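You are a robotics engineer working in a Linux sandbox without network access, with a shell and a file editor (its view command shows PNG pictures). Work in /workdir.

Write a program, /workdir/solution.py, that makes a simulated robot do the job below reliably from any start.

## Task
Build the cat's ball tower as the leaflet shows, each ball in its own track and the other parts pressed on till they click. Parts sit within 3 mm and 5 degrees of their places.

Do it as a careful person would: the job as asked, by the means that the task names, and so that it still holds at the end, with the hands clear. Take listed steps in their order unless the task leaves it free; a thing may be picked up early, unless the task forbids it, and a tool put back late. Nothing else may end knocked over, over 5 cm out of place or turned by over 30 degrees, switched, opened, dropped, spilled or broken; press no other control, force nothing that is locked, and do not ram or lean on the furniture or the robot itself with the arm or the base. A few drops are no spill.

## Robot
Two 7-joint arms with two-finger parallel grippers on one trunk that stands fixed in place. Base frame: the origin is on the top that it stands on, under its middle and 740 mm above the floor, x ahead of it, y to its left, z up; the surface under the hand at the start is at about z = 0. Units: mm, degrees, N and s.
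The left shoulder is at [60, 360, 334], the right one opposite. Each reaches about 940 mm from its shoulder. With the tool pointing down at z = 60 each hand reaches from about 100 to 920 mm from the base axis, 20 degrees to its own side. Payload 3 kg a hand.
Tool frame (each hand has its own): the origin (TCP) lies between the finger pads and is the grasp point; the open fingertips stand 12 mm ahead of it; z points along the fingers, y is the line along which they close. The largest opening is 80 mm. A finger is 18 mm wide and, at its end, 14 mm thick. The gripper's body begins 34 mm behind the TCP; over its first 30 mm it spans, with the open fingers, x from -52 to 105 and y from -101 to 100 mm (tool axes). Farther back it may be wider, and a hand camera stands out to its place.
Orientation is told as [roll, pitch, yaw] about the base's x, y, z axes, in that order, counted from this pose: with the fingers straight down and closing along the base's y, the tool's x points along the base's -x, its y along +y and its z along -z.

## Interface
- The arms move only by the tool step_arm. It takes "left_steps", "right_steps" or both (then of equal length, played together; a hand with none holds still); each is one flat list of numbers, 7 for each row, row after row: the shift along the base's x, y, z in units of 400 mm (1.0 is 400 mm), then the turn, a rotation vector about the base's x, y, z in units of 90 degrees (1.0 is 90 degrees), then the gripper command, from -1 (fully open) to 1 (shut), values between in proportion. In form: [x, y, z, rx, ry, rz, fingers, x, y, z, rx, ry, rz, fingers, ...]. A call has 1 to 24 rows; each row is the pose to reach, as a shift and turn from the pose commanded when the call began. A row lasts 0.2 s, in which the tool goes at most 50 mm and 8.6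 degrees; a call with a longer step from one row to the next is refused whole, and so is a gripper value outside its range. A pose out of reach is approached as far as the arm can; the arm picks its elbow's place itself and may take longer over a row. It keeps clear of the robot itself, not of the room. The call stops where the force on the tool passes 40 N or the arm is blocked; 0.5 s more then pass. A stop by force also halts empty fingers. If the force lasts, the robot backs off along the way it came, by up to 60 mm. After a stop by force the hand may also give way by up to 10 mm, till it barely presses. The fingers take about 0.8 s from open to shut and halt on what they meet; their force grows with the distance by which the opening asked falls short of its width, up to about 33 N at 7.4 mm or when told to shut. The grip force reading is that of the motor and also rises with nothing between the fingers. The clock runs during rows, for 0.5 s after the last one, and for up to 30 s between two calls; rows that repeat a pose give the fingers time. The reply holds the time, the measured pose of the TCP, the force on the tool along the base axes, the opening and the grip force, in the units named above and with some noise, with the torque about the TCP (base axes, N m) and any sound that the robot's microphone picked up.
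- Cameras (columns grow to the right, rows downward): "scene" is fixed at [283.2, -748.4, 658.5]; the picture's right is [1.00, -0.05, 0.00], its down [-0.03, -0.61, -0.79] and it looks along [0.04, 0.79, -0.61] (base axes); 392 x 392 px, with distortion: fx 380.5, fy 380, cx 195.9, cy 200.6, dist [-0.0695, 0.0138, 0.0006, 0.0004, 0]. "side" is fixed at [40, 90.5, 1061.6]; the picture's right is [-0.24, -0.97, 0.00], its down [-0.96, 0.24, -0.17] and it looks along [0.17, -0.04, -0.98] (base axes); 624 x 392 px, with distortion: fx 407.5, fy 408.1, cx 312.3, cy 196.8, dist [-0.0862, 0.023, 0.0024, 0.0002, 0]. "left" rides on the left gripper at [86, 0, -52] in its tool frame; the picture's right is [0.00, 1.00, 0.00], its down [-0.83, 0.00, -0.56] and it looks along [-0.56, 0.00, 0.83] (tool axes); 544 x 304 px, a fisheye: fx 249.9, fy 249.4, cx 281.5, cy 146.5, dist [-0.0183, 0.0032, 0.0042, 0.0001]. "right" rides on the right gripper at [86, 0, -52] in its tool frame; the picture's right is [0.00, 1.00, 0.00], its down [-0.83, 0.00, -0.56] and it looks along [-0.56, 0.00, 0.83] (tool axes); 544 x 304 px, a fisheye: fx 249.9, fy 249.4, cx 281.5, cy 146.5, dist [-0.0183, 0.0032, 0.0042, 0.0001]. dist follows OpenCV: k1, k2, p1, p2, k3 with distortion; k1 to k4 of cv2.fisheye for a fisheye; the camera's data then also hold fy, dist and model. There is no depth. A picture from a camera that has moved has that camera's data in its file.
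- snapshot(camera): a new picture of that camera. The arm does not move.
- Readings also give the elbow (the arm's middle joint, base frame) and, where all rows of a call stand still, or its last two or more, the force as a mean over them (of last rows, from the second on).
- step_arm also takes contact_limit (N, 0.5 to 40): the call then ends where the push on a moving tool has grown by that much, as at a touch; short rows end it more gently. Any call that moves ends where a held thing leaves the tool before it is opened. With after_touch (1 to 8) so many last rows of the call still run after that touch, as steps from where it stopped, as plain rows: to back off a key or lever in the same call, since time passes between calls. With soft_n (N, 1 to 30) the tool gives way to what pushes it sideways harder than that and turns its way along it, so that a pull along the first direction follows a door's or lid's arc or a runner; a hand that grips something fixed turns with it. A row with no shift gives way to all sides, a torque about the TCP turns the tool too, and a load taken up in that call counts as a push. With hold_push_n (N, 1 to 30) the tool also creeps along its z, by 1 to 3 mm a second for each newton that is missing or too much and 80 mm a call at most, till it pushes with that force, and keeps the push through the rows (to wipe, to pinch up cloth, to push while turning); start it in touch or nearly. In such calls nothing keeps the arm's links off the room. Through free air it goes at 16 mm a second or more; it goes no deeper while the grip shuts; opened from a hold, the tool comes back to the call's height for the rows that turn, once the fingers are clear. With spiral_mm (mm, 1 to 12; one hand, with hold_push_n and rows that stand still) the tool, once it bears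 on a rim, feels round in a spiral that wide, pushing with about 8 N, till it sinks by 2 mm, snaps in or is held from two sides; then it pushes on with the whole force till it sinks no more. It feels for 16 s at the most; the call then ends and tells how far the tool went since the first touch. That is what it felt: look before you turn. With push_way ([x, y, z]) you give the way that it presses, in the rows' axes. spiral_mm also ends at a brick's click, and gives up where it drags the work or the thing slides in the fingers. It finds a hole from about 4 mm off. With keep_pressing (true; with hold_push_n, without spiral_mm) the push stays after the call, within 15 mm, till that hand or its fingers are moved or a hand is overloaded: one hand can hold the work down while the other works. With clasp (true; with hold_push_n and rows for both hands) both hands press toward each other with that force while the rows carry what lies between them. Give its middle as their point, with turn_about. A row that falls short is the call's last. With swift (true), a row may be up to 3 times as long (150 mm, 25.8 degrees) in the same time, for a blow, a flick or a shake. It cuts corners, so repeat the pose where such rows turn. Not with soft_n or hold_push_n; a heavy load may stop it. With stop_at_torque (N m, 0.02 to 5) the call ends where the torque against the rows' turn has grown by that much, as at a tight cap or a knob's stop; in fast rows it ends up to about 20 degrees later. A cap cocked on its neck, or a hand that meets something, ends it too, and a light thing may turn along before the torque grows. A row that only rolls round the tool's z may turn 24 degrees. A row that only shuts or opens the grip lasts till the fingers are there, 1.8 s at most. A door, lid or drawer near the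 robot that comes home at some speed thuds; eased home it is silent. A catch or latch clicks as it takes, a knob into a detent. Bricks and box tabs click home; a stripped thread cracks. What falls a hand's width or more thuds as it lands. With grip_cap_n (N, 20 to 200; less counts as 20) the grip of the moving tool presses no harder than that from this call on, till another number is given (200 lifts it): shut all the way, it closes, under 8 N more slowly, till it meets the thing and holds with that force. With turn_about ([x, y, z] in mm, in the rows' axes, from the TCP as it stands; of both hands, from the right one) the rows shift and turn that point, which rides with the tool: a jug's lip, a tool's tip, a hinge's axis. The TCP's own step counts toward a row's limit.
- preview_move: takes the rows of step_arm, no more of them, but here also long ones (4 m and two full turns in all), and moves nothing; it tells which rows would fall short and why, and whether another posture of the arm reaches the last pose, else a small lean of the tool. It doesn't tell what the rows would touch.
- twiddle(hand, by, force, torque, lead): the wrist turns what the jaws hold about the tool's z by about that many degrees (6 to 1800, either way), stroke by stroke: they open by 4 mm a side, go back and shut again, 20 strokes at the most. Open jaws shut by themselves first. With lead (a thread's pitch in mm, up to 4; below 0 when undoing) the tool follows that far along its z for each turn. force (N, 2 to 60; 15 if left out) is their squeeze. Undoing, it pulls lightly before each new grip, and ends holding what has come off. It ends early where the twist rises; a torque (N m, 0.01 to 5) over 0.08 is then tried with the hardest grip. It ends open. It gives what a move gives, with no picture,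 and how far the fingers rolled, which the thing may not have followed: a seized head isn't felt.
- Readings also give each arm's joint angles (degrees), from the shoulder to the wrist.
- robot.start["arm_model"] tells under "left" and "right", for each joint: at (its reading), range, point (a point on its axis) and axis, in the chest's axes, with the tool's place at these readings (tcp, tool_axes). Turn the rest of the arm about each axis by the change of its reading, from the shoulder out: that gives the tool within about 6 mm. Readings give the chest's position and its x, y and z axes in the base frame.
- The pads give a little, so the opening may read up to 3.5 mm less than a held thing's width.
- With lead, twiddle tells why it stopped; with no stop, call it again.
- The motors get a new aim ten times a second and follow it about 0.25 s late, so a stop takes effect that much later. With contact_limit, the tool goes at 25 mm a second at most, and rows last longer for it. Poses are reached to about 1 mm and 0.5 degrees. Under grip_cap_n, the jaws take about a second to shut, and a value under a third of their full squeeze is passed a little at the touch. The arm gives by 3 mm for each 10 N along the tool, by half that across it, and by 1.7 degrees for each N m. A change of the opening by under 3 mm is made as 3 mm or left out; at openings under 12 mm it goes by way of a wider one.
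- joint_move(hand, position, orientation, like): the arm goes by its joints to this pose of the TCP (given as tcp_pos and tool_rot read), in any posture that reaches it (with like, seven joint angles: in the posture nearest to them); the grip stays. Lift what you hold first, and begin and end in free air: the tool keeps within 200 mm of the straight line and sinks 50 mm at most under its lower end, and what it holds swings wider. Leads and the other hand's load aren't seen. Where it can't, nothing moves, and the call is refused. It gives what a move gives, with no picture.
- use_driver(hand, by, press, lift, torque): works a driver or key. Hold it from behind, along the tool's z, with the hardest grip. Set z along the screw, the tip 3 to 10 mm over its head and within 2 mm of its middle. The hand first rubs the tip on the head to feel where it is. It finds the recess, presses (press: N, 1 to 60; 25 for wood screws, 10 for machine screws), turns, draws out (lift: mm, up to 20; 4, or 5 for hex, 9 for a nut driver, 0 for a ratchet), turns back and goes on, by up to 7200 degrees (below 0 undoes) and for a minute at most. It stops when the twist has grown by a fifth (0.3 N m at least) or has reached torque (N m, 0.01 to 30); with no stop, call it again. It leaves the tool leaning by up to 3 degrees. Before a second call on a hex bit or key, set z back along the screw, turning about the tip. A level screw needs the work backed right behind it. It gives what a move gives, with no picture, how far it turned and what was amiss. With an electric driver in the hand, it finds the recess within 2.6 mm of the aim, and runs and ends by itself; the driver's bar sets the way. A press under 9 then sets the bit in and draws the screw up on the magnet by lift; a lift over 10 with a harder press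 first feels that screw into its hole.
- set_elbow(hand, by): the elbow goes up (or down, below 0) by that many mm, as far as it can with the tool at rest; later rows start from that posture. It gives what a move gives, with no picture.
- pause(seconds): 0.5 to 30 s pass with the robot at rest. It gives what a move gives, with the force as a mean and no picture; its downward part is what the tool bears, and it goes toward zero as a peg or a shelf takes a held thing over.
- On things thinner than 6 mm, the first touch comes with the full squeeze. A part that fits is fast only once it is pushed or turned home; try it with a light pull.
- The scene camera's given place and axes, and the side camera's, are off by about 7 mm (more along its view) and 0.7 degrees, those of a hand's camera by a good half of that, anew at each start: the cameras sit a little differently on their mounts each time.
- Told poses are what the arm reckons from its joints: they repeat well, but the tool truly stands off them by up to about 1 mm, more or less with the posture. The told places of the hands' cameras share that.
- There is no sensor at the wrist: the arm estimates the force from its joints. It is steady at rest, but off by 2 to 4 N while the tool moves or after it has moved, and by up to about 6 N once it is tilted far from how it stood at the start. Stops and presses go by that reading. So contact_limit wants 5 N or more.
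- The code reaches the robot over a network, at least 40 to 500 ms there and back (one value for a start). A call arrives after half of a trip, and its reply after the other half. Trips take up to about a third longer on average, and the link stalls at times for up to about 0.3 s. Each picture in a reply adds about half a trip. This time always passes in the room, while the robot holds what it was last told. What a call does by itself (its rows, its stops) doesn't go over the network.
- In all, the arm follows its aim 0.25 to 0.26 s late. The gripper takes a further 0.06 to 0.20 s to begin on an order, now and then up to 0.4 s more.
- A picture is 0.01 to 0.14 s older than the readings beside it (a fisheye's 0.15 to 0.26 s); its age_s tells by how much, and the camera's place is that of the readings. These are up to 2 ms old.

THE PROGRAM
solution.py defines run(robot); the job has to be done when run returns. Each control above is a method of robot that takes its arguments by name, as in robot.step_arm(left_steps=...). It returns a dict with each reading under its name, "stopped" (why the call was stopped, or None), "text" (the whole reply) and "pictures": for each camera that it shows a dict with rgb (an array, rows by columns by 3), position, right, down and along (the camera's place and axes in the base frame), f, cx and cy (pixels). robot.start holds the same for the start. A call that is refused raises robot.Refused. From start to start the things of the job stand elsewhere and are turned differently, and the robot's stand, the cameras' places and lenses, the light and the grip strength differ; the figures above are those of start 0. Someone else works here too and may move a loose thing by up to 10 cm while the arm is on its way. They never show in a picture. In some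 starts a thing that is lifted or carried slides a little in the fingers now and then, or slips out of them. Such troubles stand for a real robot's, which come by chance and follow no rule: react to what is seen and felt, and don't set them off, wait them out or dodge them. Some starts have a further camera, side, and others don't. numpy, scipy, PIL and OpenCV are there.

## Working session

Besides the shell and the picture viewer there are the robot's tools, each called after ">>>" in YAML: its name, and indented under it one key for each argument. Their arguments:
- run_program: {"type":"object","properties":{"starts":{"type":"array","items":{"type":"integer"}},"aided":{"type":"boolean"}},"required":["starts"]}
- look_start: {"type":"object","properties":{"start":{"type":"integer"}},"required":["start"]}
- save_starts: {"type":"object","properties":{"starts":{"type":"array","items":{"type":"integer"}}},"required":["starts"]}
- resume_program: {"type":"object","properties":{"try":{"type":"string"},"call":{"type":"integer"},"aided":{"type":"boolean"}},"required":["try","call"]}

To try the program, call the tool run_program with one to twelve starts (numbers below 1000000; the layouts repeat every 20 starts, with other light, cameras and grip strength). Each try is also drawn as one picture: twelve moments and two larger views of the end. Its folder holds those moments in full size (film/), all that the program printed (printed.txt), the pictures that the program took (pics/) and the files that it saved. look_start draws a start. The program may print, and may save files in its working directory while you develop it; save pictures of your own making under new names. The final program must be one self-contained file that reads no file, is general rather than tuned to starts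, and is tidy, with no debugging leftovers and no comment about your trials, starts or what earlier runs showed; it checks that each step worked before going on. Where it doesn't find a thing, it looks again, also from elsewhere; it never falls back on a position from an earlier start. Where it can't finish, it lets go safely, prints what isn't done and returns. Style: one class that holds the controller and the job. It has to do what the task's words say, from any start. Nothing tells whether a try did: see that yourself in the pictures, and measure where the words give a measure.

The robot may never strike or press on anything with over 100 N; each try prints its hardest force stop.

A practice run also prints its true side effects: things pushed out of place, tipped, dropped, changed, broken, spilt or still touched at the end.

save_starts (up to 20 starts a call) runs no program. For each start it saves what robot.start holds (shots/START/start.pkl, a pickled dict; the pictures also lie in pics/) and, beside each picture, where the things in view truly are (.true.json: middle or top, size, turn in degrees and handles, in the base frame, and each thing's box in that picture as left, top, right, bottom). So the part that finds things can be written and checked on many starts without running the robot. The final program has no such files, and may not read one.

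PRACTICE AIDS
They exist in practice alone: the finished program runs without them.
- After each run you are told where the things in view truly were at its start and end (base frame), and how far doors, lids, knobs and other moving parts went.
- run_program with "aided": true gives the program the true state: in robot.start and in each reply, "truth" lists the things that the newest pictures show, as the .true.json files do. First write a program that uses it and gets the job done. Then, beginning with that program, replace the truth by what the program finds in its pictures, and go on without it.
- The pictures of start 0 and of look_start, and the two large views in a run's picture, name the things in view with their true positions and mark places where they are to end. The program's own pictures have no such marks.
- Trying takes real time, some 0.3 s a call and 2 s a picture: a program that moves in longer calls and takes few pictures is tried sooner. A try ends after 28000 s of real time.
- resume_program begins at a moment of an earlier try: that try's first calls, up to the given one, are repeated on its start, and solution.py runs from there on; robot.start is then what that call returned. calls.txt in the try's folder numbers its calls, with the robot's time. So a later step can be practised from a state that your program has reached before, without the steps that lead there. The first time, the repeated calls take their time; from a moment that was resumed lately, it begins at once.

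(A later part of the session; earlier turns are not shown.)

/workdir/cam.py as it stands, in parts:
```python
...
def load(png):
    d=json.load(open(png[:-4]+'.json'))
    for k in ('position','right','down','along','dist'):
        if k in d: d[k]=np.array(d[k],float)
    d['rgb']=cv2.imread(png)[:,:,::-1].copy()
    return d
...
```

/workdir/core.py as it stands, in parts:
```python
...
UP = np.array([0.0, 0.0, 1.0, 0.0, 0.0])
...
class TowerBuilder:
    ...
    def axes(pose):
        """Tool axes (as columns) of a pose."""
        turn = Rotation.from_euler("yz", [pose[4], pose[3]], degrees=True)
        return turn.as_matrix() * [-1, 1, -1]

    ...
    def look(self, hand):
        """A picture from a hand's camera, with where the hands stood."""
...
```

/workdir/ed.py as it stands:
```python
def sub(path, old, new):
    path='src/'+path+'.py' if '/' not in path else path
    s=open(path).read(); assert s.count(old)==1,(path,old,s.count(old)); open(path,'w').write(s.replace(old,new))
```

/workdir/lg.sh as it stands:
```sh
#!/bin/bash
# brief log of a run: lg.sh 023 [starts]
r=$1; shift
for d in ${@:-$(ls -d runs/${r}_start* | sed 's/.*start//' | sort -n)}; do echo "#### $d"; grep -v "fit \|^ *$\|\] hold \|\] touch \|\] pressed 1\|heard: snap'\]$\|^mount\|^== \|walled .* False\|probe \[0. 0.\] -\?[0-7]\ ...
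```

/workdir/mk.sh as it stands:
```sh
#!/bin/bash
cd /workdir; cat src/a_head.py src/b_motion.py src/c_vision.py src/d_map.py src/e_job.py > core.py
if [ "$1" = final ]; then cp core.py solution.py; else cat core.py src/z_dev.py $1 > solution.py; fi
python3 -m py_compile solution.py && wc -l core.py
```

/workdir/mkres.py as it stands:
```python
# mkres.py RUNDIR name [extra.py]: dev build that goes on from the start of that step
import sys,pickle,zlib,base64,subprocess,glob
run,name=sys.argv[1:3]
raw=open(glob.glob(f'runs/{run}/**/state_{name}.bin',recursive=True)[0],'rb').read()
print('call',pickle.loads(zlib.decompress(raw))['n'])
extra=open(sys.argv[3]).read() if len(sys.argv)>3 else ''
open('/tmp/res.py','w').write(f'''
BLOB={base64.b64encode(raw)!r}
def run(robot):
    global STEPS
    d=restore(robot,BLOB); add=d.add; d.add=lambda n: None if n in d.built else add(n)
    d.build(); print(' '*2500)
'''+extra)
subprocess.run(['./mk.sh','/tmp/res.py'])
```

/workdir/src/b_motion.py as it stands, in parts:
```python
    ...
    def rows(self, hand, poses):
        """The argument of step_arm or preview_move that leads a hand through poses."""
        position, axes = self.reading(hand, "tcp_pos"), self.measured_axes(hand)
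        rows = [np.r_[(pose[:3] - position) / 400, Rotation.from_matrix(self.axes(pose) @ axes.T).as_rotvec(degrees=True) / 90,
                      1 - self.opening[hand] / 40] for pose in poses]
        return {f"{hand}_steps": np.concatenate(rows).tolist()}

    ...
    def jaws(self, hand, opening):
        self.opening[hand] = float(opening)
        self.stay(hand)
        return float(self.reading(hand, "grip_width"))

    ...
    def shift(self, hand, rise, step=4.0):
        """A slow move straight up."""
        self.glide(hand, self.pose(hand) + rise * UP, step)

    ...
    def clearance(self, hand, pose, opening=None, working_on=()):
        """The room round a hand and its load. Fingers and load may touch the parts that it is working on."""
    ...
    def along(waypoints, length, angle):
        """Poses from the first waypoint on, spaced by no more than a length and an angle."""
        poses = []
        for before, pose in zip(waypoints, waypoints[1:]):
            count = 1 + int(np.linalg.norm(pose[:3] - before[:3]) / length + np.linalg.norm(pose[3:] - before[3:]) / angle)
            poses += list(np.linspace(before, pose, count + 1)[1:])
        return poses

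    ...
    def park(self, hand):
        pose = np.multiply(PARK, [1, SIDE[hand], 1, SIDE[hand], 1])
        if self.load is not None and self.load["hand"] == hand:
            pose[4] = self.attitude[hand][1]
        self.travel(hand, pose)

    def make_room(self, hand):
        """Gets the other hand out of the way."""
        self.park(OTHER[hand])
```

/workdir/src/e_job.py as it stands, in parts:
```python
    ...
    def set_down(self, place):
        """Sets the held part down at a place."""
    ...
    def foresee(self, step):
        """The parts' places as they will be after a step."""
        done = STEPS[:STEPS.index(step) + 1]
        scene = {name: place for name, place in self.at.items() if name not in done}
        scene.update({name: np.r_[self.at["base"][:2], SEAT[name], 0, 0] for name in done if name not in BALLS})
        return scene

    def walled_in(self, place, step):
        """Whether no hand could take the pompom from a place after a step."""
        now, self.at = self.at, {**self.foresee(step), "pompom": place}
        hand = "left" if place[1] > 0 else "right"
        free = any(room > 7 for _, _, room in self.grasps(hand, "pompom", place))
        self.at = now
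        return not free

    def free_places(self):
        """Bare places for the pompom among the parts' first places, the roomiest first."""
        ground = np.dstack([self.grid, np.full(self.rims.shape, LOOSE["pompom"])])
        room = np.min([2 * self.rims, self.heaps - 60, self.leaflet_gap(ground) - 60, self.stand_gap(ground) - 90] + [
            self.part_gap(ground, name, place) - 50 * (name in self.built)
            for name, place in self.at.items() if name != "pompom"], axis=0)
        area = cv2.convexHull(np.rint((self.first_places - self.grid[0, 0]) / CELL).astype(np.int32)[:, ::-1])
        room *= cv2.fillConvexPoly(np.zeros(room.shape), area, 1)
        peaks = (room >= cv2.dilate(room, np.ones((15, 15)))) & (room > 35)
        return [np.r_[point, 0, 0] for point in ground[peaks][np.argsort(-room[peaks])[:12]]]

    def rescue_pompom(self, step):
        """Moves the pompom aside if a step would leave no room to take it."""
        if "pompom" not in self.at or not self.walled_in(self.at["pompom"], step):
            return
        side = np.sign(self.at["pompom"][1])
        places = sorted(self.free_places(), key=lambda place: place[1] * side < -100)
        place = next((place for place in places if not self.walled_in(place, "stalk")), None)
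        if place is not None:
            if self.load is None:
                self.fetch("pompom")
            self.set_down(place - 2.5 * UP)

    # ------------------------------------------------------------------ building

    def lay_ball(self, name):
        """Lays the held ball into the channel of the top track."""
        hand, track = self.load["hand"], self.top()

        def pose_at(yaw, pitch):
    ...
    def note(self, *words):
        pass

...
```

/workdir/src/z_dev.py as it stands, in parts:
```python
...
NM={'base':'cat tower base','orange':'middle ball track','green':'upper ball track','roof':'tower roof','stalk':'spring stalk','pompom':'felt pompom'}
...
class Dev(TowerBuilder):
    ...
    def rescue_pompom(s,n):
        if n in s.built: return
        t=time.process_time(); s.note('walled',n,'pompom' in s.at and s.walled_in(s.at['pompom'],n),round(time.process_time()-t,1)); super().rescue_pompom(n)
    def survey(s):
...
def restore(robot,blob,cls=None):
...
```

```bash
cd /workdir && python3 - <<'E'
from ed import sub
s=open('src/e_job.py').read()
a=s.index('    def walled_in('); b=s.index('    def free_places(')
s=s[:a]+'''    def pompom_room(self, place, step):
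        """The room that a hand would have for taking the pompom from a place after a step."""
        now, self.at = self.at, {**self.foresee(step), "pompom": place}
        grasps = self.grasps("left" if place[1] > 0 else "right", "pompom", place)
        self.at = now
        return max((room for _, _, room in grasps), default=0)

'''+s[b:]
a=s.index('    def rescue_pompom('); b=s.index('    # ------------------------------------------------------------------ building')
s=s[:a]+'''    def rescue_pompom(self, step):
        """Moves the pompom aside if a step would leave no room to take it."""
        if "pompom" not in self.at:
            return
        now = self.at["pompom"] if self.load is None else self.home
        room = self.pompom_room(now, step)
        if room > 6:
            return
        places = sorted(self.free_places(), key=lambda place: place[1] * np.sign(now[1]) < -100)
        place = next((place for needed in (10, room + 3) for place in places
                      if self.pompom_room(place, "stalk") > needed), None)
        if place is not None:
            if self.load is None:
                self.fetch("pompom")
            self.make_room(self.load["hand"])
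            self.set_down(place - 2.5 * UP)

'''+s[b:]
open('src/e_job.py','w').write(s)
sub('z_dev',"""s.note('walled',n,'pompom' in s.at and s.walled_in(s.at['pompom'],n),round(time.process_time()-t,1));""","""r=s.pompom_room(s.at['pompom'],n) if 'pompom' in s.at else 99; s.note('walled',n,r<=6,round(r,1));""")
E
cat > exp25.py <<'E'
_fetch=Dev.fetch
def fetch(s,n):
    _fetch(s,n)
    if n in DROP:
        DROP.remove(n); h=s.load['hand']; s.shift(h,30,15); o=s.opening[h]; s.jaws(h,s.load['width']+8); s.jaws(h,o if n!='pompom' else 20); s.opening[h]=o
        s.look(h); print('DROPPED',n,[ (t['name'],t['centre'],t['tilt']) for t in s.truth if t['name']==NM.get(n,'track ball')])
Dev.fetch=fetch
DROP=['red','blue','stalk','pompom']
E
./mk.sh exp25.py
```

```text
1205 core.py
```

>>> run_program:
  starts: [124,131,132]
  aided: true

```text
start 124: the program ran to its end; ended at 139 s after 87 calls; force stops 0; side effects: none; picture: runs/033_start124/film.png
truly, at the start (base frame, mm): cat tower base middle [273.0, 0.0, 34.0], turned 163.0 degrees; track ball middle [198.0, 308.0, 22.0], turned -92.0 degrees; track ball middle [196.0, 233.0, 22.0], turned -92.0 degrees; track ball middle [200.0, 383.0, 22.0], turned -92.0 degrees; middle ball track middle [353.0, 313.0, 32.0], turned -92.0 degrees; upper ball track middle [363.0, -352.0, 32.0], turned -92.0 degrees; tower roof middle [218.0, -260.0, 22.0], turned -92.0 degrees; spring stalk middle [198.0, -392.0, 58.0], turned -92.0 degrees; felt pompom middle [452.0, 45.0, 17.0], turned -175.0 degrees; cat tower leaflet middle [592.0, 21.0, 133.0], turned -90.0 degrees; blue t-shirt middle [299.0, 556.0, 39.0], its own corners (two of the hem, then the upper outer ends) [[303.0, 478.0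, 7.0], [272.0, 561.0, 2.0], [398.0, 575.0, 1.0], [227.0, 499.0, 3.0]], the middle of its top edge [374.0, 616.0, 7.0], 15% lying open; first cat tower tray middle [303.0, 295.0, 6.0], turned -92.0 degrees
truly, at the end (base frame, mm): cat tower base middle [273.0, 0.0, 34.0], turned 163.0 degrees; track ball middle [176.0, 342.0, 20.0], turned -14.0 degrees; track ball middle [196.0, 233.0, 22.0], turned -92.0 degrees; track ball middle [200.0, 382.0, 22.0], turned -92.0 degrees; middle ball track middle [353.0, 313.0, 32.0], turned -92.0 degrees; upper ball track middle [363.0, -352.0, 32.0], turned -92.0 degrees; tower roof middle [218.0, -260.0, 22.0], turned -92.0 degrees; spring stalk middle [198.0, -392.0, 58.0], turned -92.0 degrees; felt pompom middle [452.0, 45.0, 17.0], turned -175.0 degrees; blue t-shirt middle [299.0, 556.0, 39.0], its own corners (two of the hem, then the upper outer ends) [[303.0, 478.0, 7.0], [272.0, 561.0, 2.0], [398.0, 575.0, 1.0], [227.0, 499.0, 3.0]], the middle of its top edge [374.0, 616.0, 7.0], 15% lying open; second cat tower tray middle [296.0, -310.0, 9.0], turned -92.0 degrees; first cat tower tray middle [303.0, 295.0, 6.0], turned -92.0 degrees

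start 131: the program ran to its end; ended at 620 s after 335 calls; force stops 0; side effects: none; picture: runs/033_start131/film.png
truly, at the start (base frame, mm): cat tower base middle [345.0, 15.0, 34.0], turned 91.0 degrees; track ball middle [228.0, 304.0, 22.0], turned -86.0 degrees; track ball middle [234.0, 229.0, 22.0], turned -86.0 degrees; track ball middle [223.0, 379.0, 22.0], turned -86.0 degrees; middle ball track middle [382.0, 325.0, 32.0], turned -86.0 degrees; upper ball track middle [408.0, -332.0, 32.0], turned -92.0 degrees; tower roof middle [263.0, -239.0, 22.0], turned -92.0 degrees; spring stalk middle [243.0, -372.0, 58.0], turned -92.0 degrees; felt pompom middle [380.0, -209.0, 21.0], turned -73.0 degrees; cat tower leaflet middle [635.0, -72.0, 133.0], turned -91.0 degrees; first cat tower tray middle [334.0, 302.0, 6.0], turned -86.0 degrees; second cat tower tray middle [341.0, -290.0, 9.0], turned -92.0 degrees
truly, at the end (base frame, mm): cat tower base middle [253.0, 20.0, 34.0], turned 92.0 degrees; track ball middle [188.0, 61.0, 33.0], turned -154.0 degrees; track ball middle [198.0, 53.0, 77.0], turned -116.0 degrees; track ball middle [208.0, 47.0, 121.0], turned -111.0 degrees; middle ball track middle [253.0, 20.0, 84.0], turned -115.0 degrees; upper ball track middle [253.0, 20.0, 128.0], turned -61.0 degrees; tower roof middle [253.0, 20.0, 162.0], turned -77.0 degrees; spring stalk middle [253.0, 20.0, 220.0], turned -62.0 degrees; felt pompom middle [253.0, 20.0, 277.0], turned -56.0 degrees; blue t-shirt middle [349.0, 556.0, 39.0], its own corners (two of the hem, then the upper outer ends) [[353.0, 478.0, 7.0], [322.0, 561.0, 2.0], [448.0, 575.0, 1.0], [277.0, 499.0, 3.0]], the middle of its top edge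 [424.0, 616.0, 7.0], 15% lying open; first cat tower tray middle [334.0, 302.0, 6.0], turned -86.0 degrees; second cat tower tray middle [341.0, -290.0, 9.0], turned -92.0 degrees

start 132: the program ran to its end; ended at 120 s after 78 calls; force stops 0; side effects: none; picture: runs/033_start132/film.png
truly, at the start (base frame, mm): cat tower base middle [252.0, -35.0, 34.0], turned -165.0 degrees; track ball middle [206.0, 272.0, 22.0], turned -91.0 degrees; track ball middle [204.0, 197.0, 22.0], turned -91.0 degrees; track ball middle [207.0, 347.0, 22.0], turned -91.0 degrees; middle ball track middle [361.0, 279.0, 32.0], turned -91.0 degrees; upper ball track middle [366.0, -363.0, 32.0], turned -90.0 degrees; tower roof middle [218.0, -274.0, 22.0], turned -90.0 degrees; spring stalk middle [203.0, -407.0, 58.0], turned -90.0 degrees; felt pompom middle [363.0, -228.0, 21.0], turned 117.0 degrees; cat tower leaflet middle [595.0, -60.0, 133.0], turned -90.0 degrees; second cat tower tray middle [298.0, -322.0, 9.0], turned -90.0 degrees
truly, at the end (base frame, mm): cat tower base middle [252.0, -35.0, 34.0], turned -165.0 degrees; track ball middle [174.0, 379.0, 20.0], turned -109.0 degrees; track ball middle [204.0, 197.0, 22.0], turned -91.0 degrees; track ball middle [207.0, 347.0, 22.0], turned -91.0 degrees; middle ball track middle [361.0, 279.0, 32.0], turned -91.0 degrees; upper ball track middle [366.0, -363.0, 32.0], turned -90.0 degrees; tower roof middle [218.0, -274.0, 22.0], turned -90.0 degrees; spring stalk middle [203.0, -407.0, 58.0], turned -90.0 degrees; felt pompom middle [363.0, -228.0, 21.0], turned 117.0 degrees; blue t-shirt middle [299.0, 505.0, 39.0], its own corners (two of the hem, then the upper outer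 ends) [[303.0, 428.0, 7.0], [272.0, 511.0, 2.0], [399.0, 525.0, 1.0], [227.0, 449.0, 3.0]], the middle of its top edge [374.0, 566.0, 7.0], 15% lying open; second cat tower tray middle [298.0, -322.0, 9.0], turned -90.0 degrees; first cat tower tray middle [311.0, 260.0, 6.0], turned -91.0 degrees
```

```bash
cd /workdir && W=230 N=22 ./lg.sh 033
```

```text
#### 124
DROPPED red [('track ball', [176.0, 342.0, 20.0], 47), ('track ball', [196.0, 233.0, 22.0], 0), ('track ball', [200.0, 382.0, 22.0], 0)]
   [42] t=72.7 preview_move ["left hand would fall short: row 10 (row 10: the arm would meet the robot's body; short by 85.0 mm and 0.0 degrees; another posture of the arm reaches "]
   [43] t=72.7 preview_move ["left hand would fall short: row 10 (row 10: the arm would meet the robot's body; short by 22.0 mm and 0.0 degrees; another posture of the arm reaches "]
adding the red part: the red part slipped out of the fingers
adding the red part: the red part has moved
adding the red part: there is no room to grip the red part
adding the red part: there is no room to grip the red part
adding the red part: there is no room to grip the red part
adding the red part: there is no room to grip the red part
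adding the red part: there is no room to grip the red part
adding the red part: there is no room to grip the red part
gave up adding the red part
Not on the tower: red, orange, yellow, green, blue, roof, stalk, pompom
#### 131
DROPPED red [('track ball', [193.0, 408.0, 20.0], 60), ('track ball', [234.0, 229.0, 22.0], 0), ('track ball', [223.0, 379.0, 22.0], 0)]
adding the red part: the red part slipped out of the fingers
adding the red part: the red part has moved
   [47] t=90.0 preview_move ["left hand would fall short: row 8, 9, 10 (row 8: the arm would meet the robot's body; short by 44.0 mm and 0.0 degrees; another posture of the arm rea"]
   [48] t=90.0 preview_move ["left hand would fall short: row 9, 10, 11 (row 9: the arm would meet the robot's body; short by 44.0 mm and 0.0 degrees; another posture of the arm re"]
adding the red part: the tower has moved
DROPPED blue [('track ball', [189.0, 62.0, 33.0], 94), ('track ball', [198.0, 53.0, 77.0], 29), ('track ball', [223.0, 379.0, 22.0], 26)]
adding the blue part: the blue part slipped out of the fingers
DROPPED stalk [('spring stalk', [243.0, -371.0, 58.0], 0)]
adding the stalk part: the stalk part slipped out of the fingers
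DROPPED pompom [('felt pompom', [379.0, -209.0, 21.0], 0)]
adding the pompom part: the pompom part slipped out of the fingers
The tower is built.
#### 132
DROPPED red [('track ball', [174.0, 379.0, 20.0], 86), ('track ball', [204.0, 197.0, 22.0], 0), ('track ball', [207.0, 347.0, 22.0], 0)]
adding the red part: the red part slipped out of the fingers
adding the red part: the red part has moved
adding the red part: there is no room to grip the red part
adding the red part: there is no room to grip the red part
adding the red part: there is no room to grip the red part
adding the red part: there is no room to grip the red part
adding the red part: there is no room to grip the red part
adding the red part: there is no room to grip the red part
gave up adding the red part
Not on the tower: red, orange, yellow, green, blue, roof, stalk, pompom
```

```bash
cd /workdir && cat > exp26.py <<'E'
def run(robot):
    d=restore(robot,BLOB); d.park('right'); d.park('left')
    for place in ([176,342,20,0,0],[175,415,20,0,0]):
      place=np.array(place,float); d.at['red']=place; print(place)
      for hand in ('left','right'):
        print(hand, ' '.join(f'{y:6d}' for y in range(-180,181,20)))
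        for pitch in (-30,-20,-10,0,30,45,50,55,60):
            line=f'{pitch:4d} '
            for yaw in range(-180,181,20):
                if hand=='right': yaw+=60
                pose=np.r_[place[:3],yaw,pitch]; pose[:3]+=d.axes(pose)@[min(pitch/10,4.5),0,-7]
                room=min(d.clearance(hand,pose+r*UP,44,('red',)) for r in (0,30,65))
                ok='..'
                if room>-22:
                    p0=d.pose(hand); poses=d.along([p0,np.r_[p0[:3]+[0,0,0],yaw,pitch] if 0 else np.r_[pose[0]+90,pose[1],330,yaw,pitch],pose+[60,0,105,0,0],pose+105*UP,pose+50*UP,pose],150,50)
                    t=robot.preview_move(**d.rows(hand,poses))['text']
                    ok='ok' if 'short' not in t else ('an' if 'another posture' in t else '--')
                line+=f'{ok}{room:4.0f} '
            print(line)
    print(' '*2500)
E
python3 mkres.py 033_start124 red exp26.py
```

```text
1205 core.py
call 24
```

>>> resume_program:
  try: "033_start124"
  call: 24

```text
start 124: the program ran to its end; ended at 83 s after 216 calls; force stops 0; side effects: none; picture: runs/034_start124/film.png
truly, at the start (base frame, mm): cat tower base middle [273.0, 0.0, 34.0], turned 163.0 degrees; track ball middle [198.0, 308.0, 22.0], turned -92.0 degrees; track ball middle [196.0, 233.0, 22.0], turned -92.0 degrees; track ball middle [200.0, 383.0, 22.0], turned -92.0 degrees; middle ball track middle [353.0, 313.0, 32.0], turned -92.0 degrees; upper ball track middle [363.0, -352.0, 32.0], turned -92.0 degrees; tower roof middle [218.0, -260.0, 22.0], turned -92.0 degrees; spring stalk middle [198.0, -392.0, 58.0], turned -92.0 degrees; felt pompom middle [452.0, 45.0, 17.0], turned -175.0 degrees; cat tower leaflet middle [592.0, 21.0, 133.0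], turned -90.0 degrees; blue t-shirt middle [299.0, 556.0, 39.0], its own corners (two of the hem, then the upper outer ends) [[303.0, 478.0, 7.0], [272.0, 561.0, 2.0], [398.0, 575.0, 1.0], [227.0, 499.0, 3.0]], the middle of its top edge [374.0, 616.0, 7.0], 15% lying open; first cat tower tray middle [303.0, 295.0, 6.0], turned -92.0 degrees
truly, at the end (base frame, mm): cat tower base middle [273.0, 0.0, 34.0], turned 163.0 degrees; track ball middle [198.0, 308.0, 22.0], turned -92.0 degrees; track ball middle [196.0, 233.0, 22.0], turned -92.0 degrees; track ball middle [200.0, 383.0, 22.0], turned -92.0 degrees; middle ball track middle [353.0, 313.0, 32.0], turned -92.0 degrees; upper ball track middle [363.0, -352.0, 32.0], turned -92.0 degrees; tower roof middle [218.0, -260.0, 22.0], turned -92.0 degrees; spring stalk middle [198.0, -392.0, 58.0], turned -92.0 degrees; felt pompom middle [452.0, 45.0, 17.0], turned -175.0 degrees; blue t-shirt middle [299.0, 556.0, 39.0], its own corners (two of the hem, then the upper outer ends) [[303.0, 478.0, 7.0], [272.0, 561.0, 2.0], [398.0, 575.0, 1.0], [227.0, 499.0, 3.0]], the middle of its top edge [374.0, 616.0, 7.0], 15% lying open; second cat tower tray middle [296.0, -310.0, 9.0], turned -92.0 degrees; first cat tower tray middle [303.0, 295.0, 6.0], turned -92.0 degrees
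```

```bash
cd /workdir && grep -v "^ *$\|preview_move" runs/034_start124/printed.txt | cut -c1-150
```

```text
[176. 342.  20.   0.   0.]
left   -180   -160   -140   -120   -100    -80    -60    -40    -20      0     20     40     60     80    100    120    140    160    180
 -30 --  -9 --  -9 --  -1 .. -36 .. -59 .. -65 .. -86 .. -87 .. -87 .. -86 .. -85 .. -85 .. -69 .. -59 .. -43 --  -9 --  -9 --  -9 --  -9 
 -20 --   1 --   6 --  -9 .. -43 .. -59 .. -65 .. -78 .. -83 .. -87 .. -86 .. -85 .. -85 .. -69 .. -59 .. -49 -- -16 --  -4 --  -5 --   1 
 -10 --  -0 --  -7 .. -29 .. -54 .. -59 .. -65 .. -78 .. -83 .. -77 .. -75 .. -82 .. -76 .. -69 .. -59 .. -57 .. -36 -- -12 --  -5 --  -0 
   0 -- -22 .. -36 .. -49 .. -62 .. -59 .. -64 .. -56 .. -45 .. -64 .. -62 .. -52 .. -49 .. -62 .. -59 .. -64 .. -56 .. -41 .. -24 -- -22 
  30 .. -86 .. -85 .. -85 .. -69 .. -59 .. -43 -- -11 .. -28 .. -28 .. -26 .. -29 -- -15 .. -36 .. -59 .. -65 .. -86 .. -87 .. -85 .. -86 
  45 .. -87 .. -84 .. -85 .. -69 .. -59 .. -33 --  -4 --  -7 --  -8 --  -5 --  -7 --  -4 .. -25 .. -55 .. -65 .. -87 .. -85 .. -86 .. -87 
  50 .. -87 .. -85 .. -85 .. -69 .. -58 .. -29 --  -3 --  -5 --  -8 --  -6 --  -3 --  -4 -- -21 .. -53 .. -65 .. -85 .. -87 .. -86 .. -87 
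  55 .. -88 .. -85 .. -85 .. -69 .. -56 .. -25 --  -1 --  -5 ok  -8 ok  -8 --  -6 --  -8 -- -18 .. -51 .. -65 .. -87 .. -87 .. -86 .. -88 
  60 .. -87 .. -85 .. -85 .. -69 .. -54 -- -22 --  -0 --  -5 ok  -8 ok -10 --  -7 -- -12 -- -14 .. -48 .. -65 .. -86 .. -86 .. -86 .. -87 
right   -180   -160   -140   -120   -100    -80    -60    -40    -20      0     20     40     60     80    100    120    140    160    180
 -30 .. -36 .. -59 .. -65 .. -86 .. -87 .. -87 .. -86 .. -85 .. -85 .. -69 .. -59 .. -43 --  -9 --  -9 --  -9 --  -9 --  -9 --  -1 .. -36 
 -20 .. -43 .. -59 .. -65 .. -78 .. -83 .. -87 .. -86 .. -85 .. -85 .. -69 .. -59 .. -49 -- -16 --  -4 --  -5 --   1 --   6 --  -9 .. -43 
 -10 .. -54 .. -59 .. -65 .. -78 .. -83 .. -77 .. -75 .. -82 .. -76 .. -69 .. -59 .. -57 .. -36 -- -12 --  -5 --  -0 --  -7 .. -29 .. -54 
   0 .. -62 .. -59 .. -64 .. -56 .. -45 .. -64 .. -62 .. -52 .. -49 .. -62 .. -59 .. -64 .. -56 .. -41 .. -24 -- -22 .. -36 .. -49 .. -62 
  30 .. -69 .. -59 .. -43 -- -11 .. -28 .. -28 .. -26 .. -29 -- -15 .. -36 .. -59 .. -65 .. -86 .. -87 .. -85 .. -86 .. -85 .. -85 .. -69 
  45 .. -69 .. -59 .. -33 --  -4 --  -7 --  -8 --  -5 --  -7 --  -4 .. -25 .. -55 .. -65 .. -87 .. -85 .. -86 .. -87 .. -84 .. -85 .. -69 
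  50 .. -69 .. -58 .. -29 --  -3 --  -5 --  -8 --  -6 --  -3 --  -4 -- -21 .. -53 .. -65 .. -85 .. -87 .. -86 .. -87 .. -85 .. -85 .. -69 
  55 .. -69 .. -56 .. -25 --  -1 --  -5 ok  -8 an  -8 --  -6 --  -8 -- -18 .. -51 .. -65 .. -87 .. -87 .. -86 .. -88 .. -85 .. -85 .. -69 
  60 .. -69 .. -54 -- -22 --  -0 --  -5 ok  -8 an -10 --  -7 -- -12 -- -14 .. -48 .. -65 .. -86 .. -86 .. -86 .. -87 .. -85 .. -85 .. -69 
[175. 415.  20.   0.   0.]
left   -180   -160   -140   -120   -100    -80    -60    -40    -20      0     20     40     60     80    100    120    140    160    180
 -30 an  -2 an -10 an -10 an -12 -- -12 .. -43 .. -51 .. -65 .. -87 .. -84 .. -85 .. -86 .. -85 .. -72 .. -53 .. -48 -- -22 --   0 an  -2 
 -20 --   1 -- -10 -- -10 -- -12 -- -19 .. -47 .. -51 .. -65 .. -86 .. -86 .. -86 .. -87 .. -77 .. -71 .. -53 .. -50 .. -29 --   3 --   1 
 -10 --   2 -- -10 -- -10 -- -11 .. -35 .. -51 .. -51 .. -62 .. -62 .. -70 .. -65 .. -67 .. -68 .. -65 .. -53 .. -51 .. -42 -- -14 --   2 
   0 .. -23 -- -12 -- -18 .. -36 .. -52 .. -53 .. -51 .. -54 .. -39 .. -51 .. -52 .. -55 .. -36 .. -52 .. -53 .. -51 .. -54 .. -39 .. -23 
  30 .. -84 .. -85 .. -86 .. -85 .. -72 .. -53 .. -48 -- -22 -- -12 -- -21 -- -16 -- -21 -- -16 -- -12 .. -43 .. -51 .. -65 .. -87 .. -84 
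  45 .. -85 .. -87 .. -87 .. -84 .. -73 .. -53 .. -42 -- -11 --   3 --  -5 -- -11 -- -10 -- -10 --  -0 .. -34 .. -51 .. -65 .. -85 .. -85 
  50 .. -86 .. -87 .. -87 .. -85 .. -73 .. -53 .. -40 --  -7 --  -1 ok  -6 ok -11 ok -10 an  -9 --   1 .. -31 .. -51 .. -65 .. -86 .. -86 
  55 .. -86 .. -87 .. -85 .. -85 .. -73 .. -53 .. -37 --  -8 --  -4 ok  -8 ok -12 ok -10 ok  -8 --   2 .. -28 .. -51 .. -65 .. -87 .. -86 
  60 .. -86 .. -86 .. -87 .. -85 .. -73 .. -53 .. -34 --  -9 --  -5 ok -10 ok -12 ok -10 ok  -8 --   1 .. -24 .. -51 .. -65 .. -87 .. -86 
right   -180   -160   -140   -120   -100    -80    -60    -40    -20      0     20     40     60     80    100    120    140    160    180
 -30 -- -12 -- -12 .. -43 .. -51 .. -65 .. -87 .. -84 .. -85 .. -86 .. -85 .. -72 .. -53 .. -48 -- -22 --   0 --  -2 -- -10 -- -10 -- -12 
 -20 -- -12 -- -19 .. -47 .. -51 .. -65 .. -86 .. -86 .. -86 .. -87 .. -77 .. -71 .. -53 .. -50 .. -29 --   3 --   1 -- -10 -- -10 -- -12 
 -10 -- -11 .. -35 .. -51 .. -51 .. -62 .. -62 .. -70 .. -65 .. -67 .. -68 .. -65 .. -53 .. -51 .. -42 -- -14 --   2 -- -10 -- -10 -- -11 
   0 .. -36 .. -52 .. -53 .. -51 .. -54 .. -39 .. -51 .. -52 .. -55 .. -36 .. -52 .. -53 .. -51 .. -54 .. -39 .. -23 -- -12 -- -18 .. -36 
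  30 .. -85 .. -72 .. -53 .. -48 -- -22 -- -12 -- -21 -- -16 -- -21 -- -16 -- -12 .. -43 .. -51 .. -65 .. -87 .. -84 .. -85 .. -86 .. -85 
  45 .. -84 .. -73 .. -53 .. -42 -- -11 --   3 --  -5 -- -11 -- -10 -- -10 --  -0 .. -34 .. -51 .. -65 .. -85 .. -85 .. -87 .. -87 .. -84 
  50 .. -85 .. -73 .. -53 .. -40 --  -7 --  -1 --  -6 -- -11 -- -10 --  -9 --   1 .. -31 .. -51 .. -65 .. -86 .. -86 .. -87 .. -87 .. -85 
  55 .. -85 .. -73 .. -53 .. -37 --  -8 --  -4 --  -8 -- -12 -- -10 --  -8 --   2 .. -28 .. -51 .. -65 .. -87 .. -86 .. -87 .. -85 .. -85 
  60 .. -85 .. -73 .. -53 .. -34 --  -9 --  -5 -- -10 -- -12 -- -10 --  -8 --   1 .. -24 .. -51 .. -65 .. -87 .. -86 .. -86 .. -87 .. -85 
```

```bash
cd /workdir && awk 'length>120{print FILENAME":"FNR": "$0}' src/[a-e]_*.py; python3 -m pyflakes core.py 2>/dev/null; for f in $(grep -o "def [a-z_]*" core.py | cut -c5-); do n=$(grep -c "\.$f\b" core.py); [ $n = 0 ] && echo unused $f; done; grep -n "self.note\|self.error" src/e_job.py
```

```text
src/b_motion.py:28:         self.clicks += any("heard" in line and ("snap" in line or "click" in line) for line in reply["text"].splitlines())
src/b_motion.py:43:         rows = [np.r_[(pose[:3] - position) / 400, Rotation.from_matrix(self.axes(pose) @ axes.T).as_rotvec(degrees=True) / 90,
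src/b_motion.py:71:             stopped = self.call("step_arm", **self.rows(hand, poses), **({"contact_limit": touch} if touch else {}))["stopped"]
src/b_motion.py:107:                      "offset": (place[:3] - self.reading(hand, "tcp_pos")) @ axes, "axis": self.tilt(place)[:, 2] @ axes}
src/b_motion.py:171:         return 0.08 * twist + 0.3 * max(twist - 100, 0) + 0.12 * abs(pose[4]) + 0.3 * max(300 - self.bearing(hand, wrist)[1], 0)
src/b_motion.py:194:             count = 1 + int(np.linalg.norm(pose[:3] - before[:3]) / length + np.linalg.norm(pose[3:] - before[3:]) / angle)
src/c_vision.py:207:             np.full(3 * len(views), 0.4), np.full(len(pairs), 0.35), [3.5, 3.5, 6, 0.35, 0.35, 0.35] if calibrate else []])
src/c_vision.py:222:             robust = [np.sign(miss) * scale * np.sqrt(np.log1p((miss / scale) ** 2)) * 4 * np.sqrt(30 / (len(miss) + 30))
src/d_map.py:102:             if name == "pompom" and any(np.linalg.norm(guess[:3] - self.at[ball][:3]) < 22 for ball in BALLS if ball in self.at):
src/d_map.py:204:             self.approach(hand, [np.r_[before, height, yaw, pitch] for yaw, pitch in self.attitudes(hand, before, (5, 20))])
src/e_job.py:47:         if np.linalg.norm(seen[:2] - place[:2]) > 15 or self.clearance(hand, np.r_[seen[:3], 0, 0] + to_grip, opening, (name,)) < 1:
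src/e_job.py:80:             tip = self.reading(hand, "tcp_pos") + self.measured_axes(hand) @ [0, side * (self.opening[hand] / 2 + 7), 12]
unused __init__
unused unpack
unused misses
unused residuals
unused mean_over
unused pose_at
unused nudge
unused run
252:            self.note("probe", aside[:2], round(height, 1))
273:        seat = self.bringing(np.r_[self.at["base"][:2], SEAT[name]], *attitude) + self.error(name)
297:            seat = self.bringing(np.r_[tip[:2], SEAT[name]], *attitude) + 0.8 * aside + self.error(name)
301:            self.note("probe", aside[:2], self.at[name][2] - SEAT[name], self.load["offset"])
```

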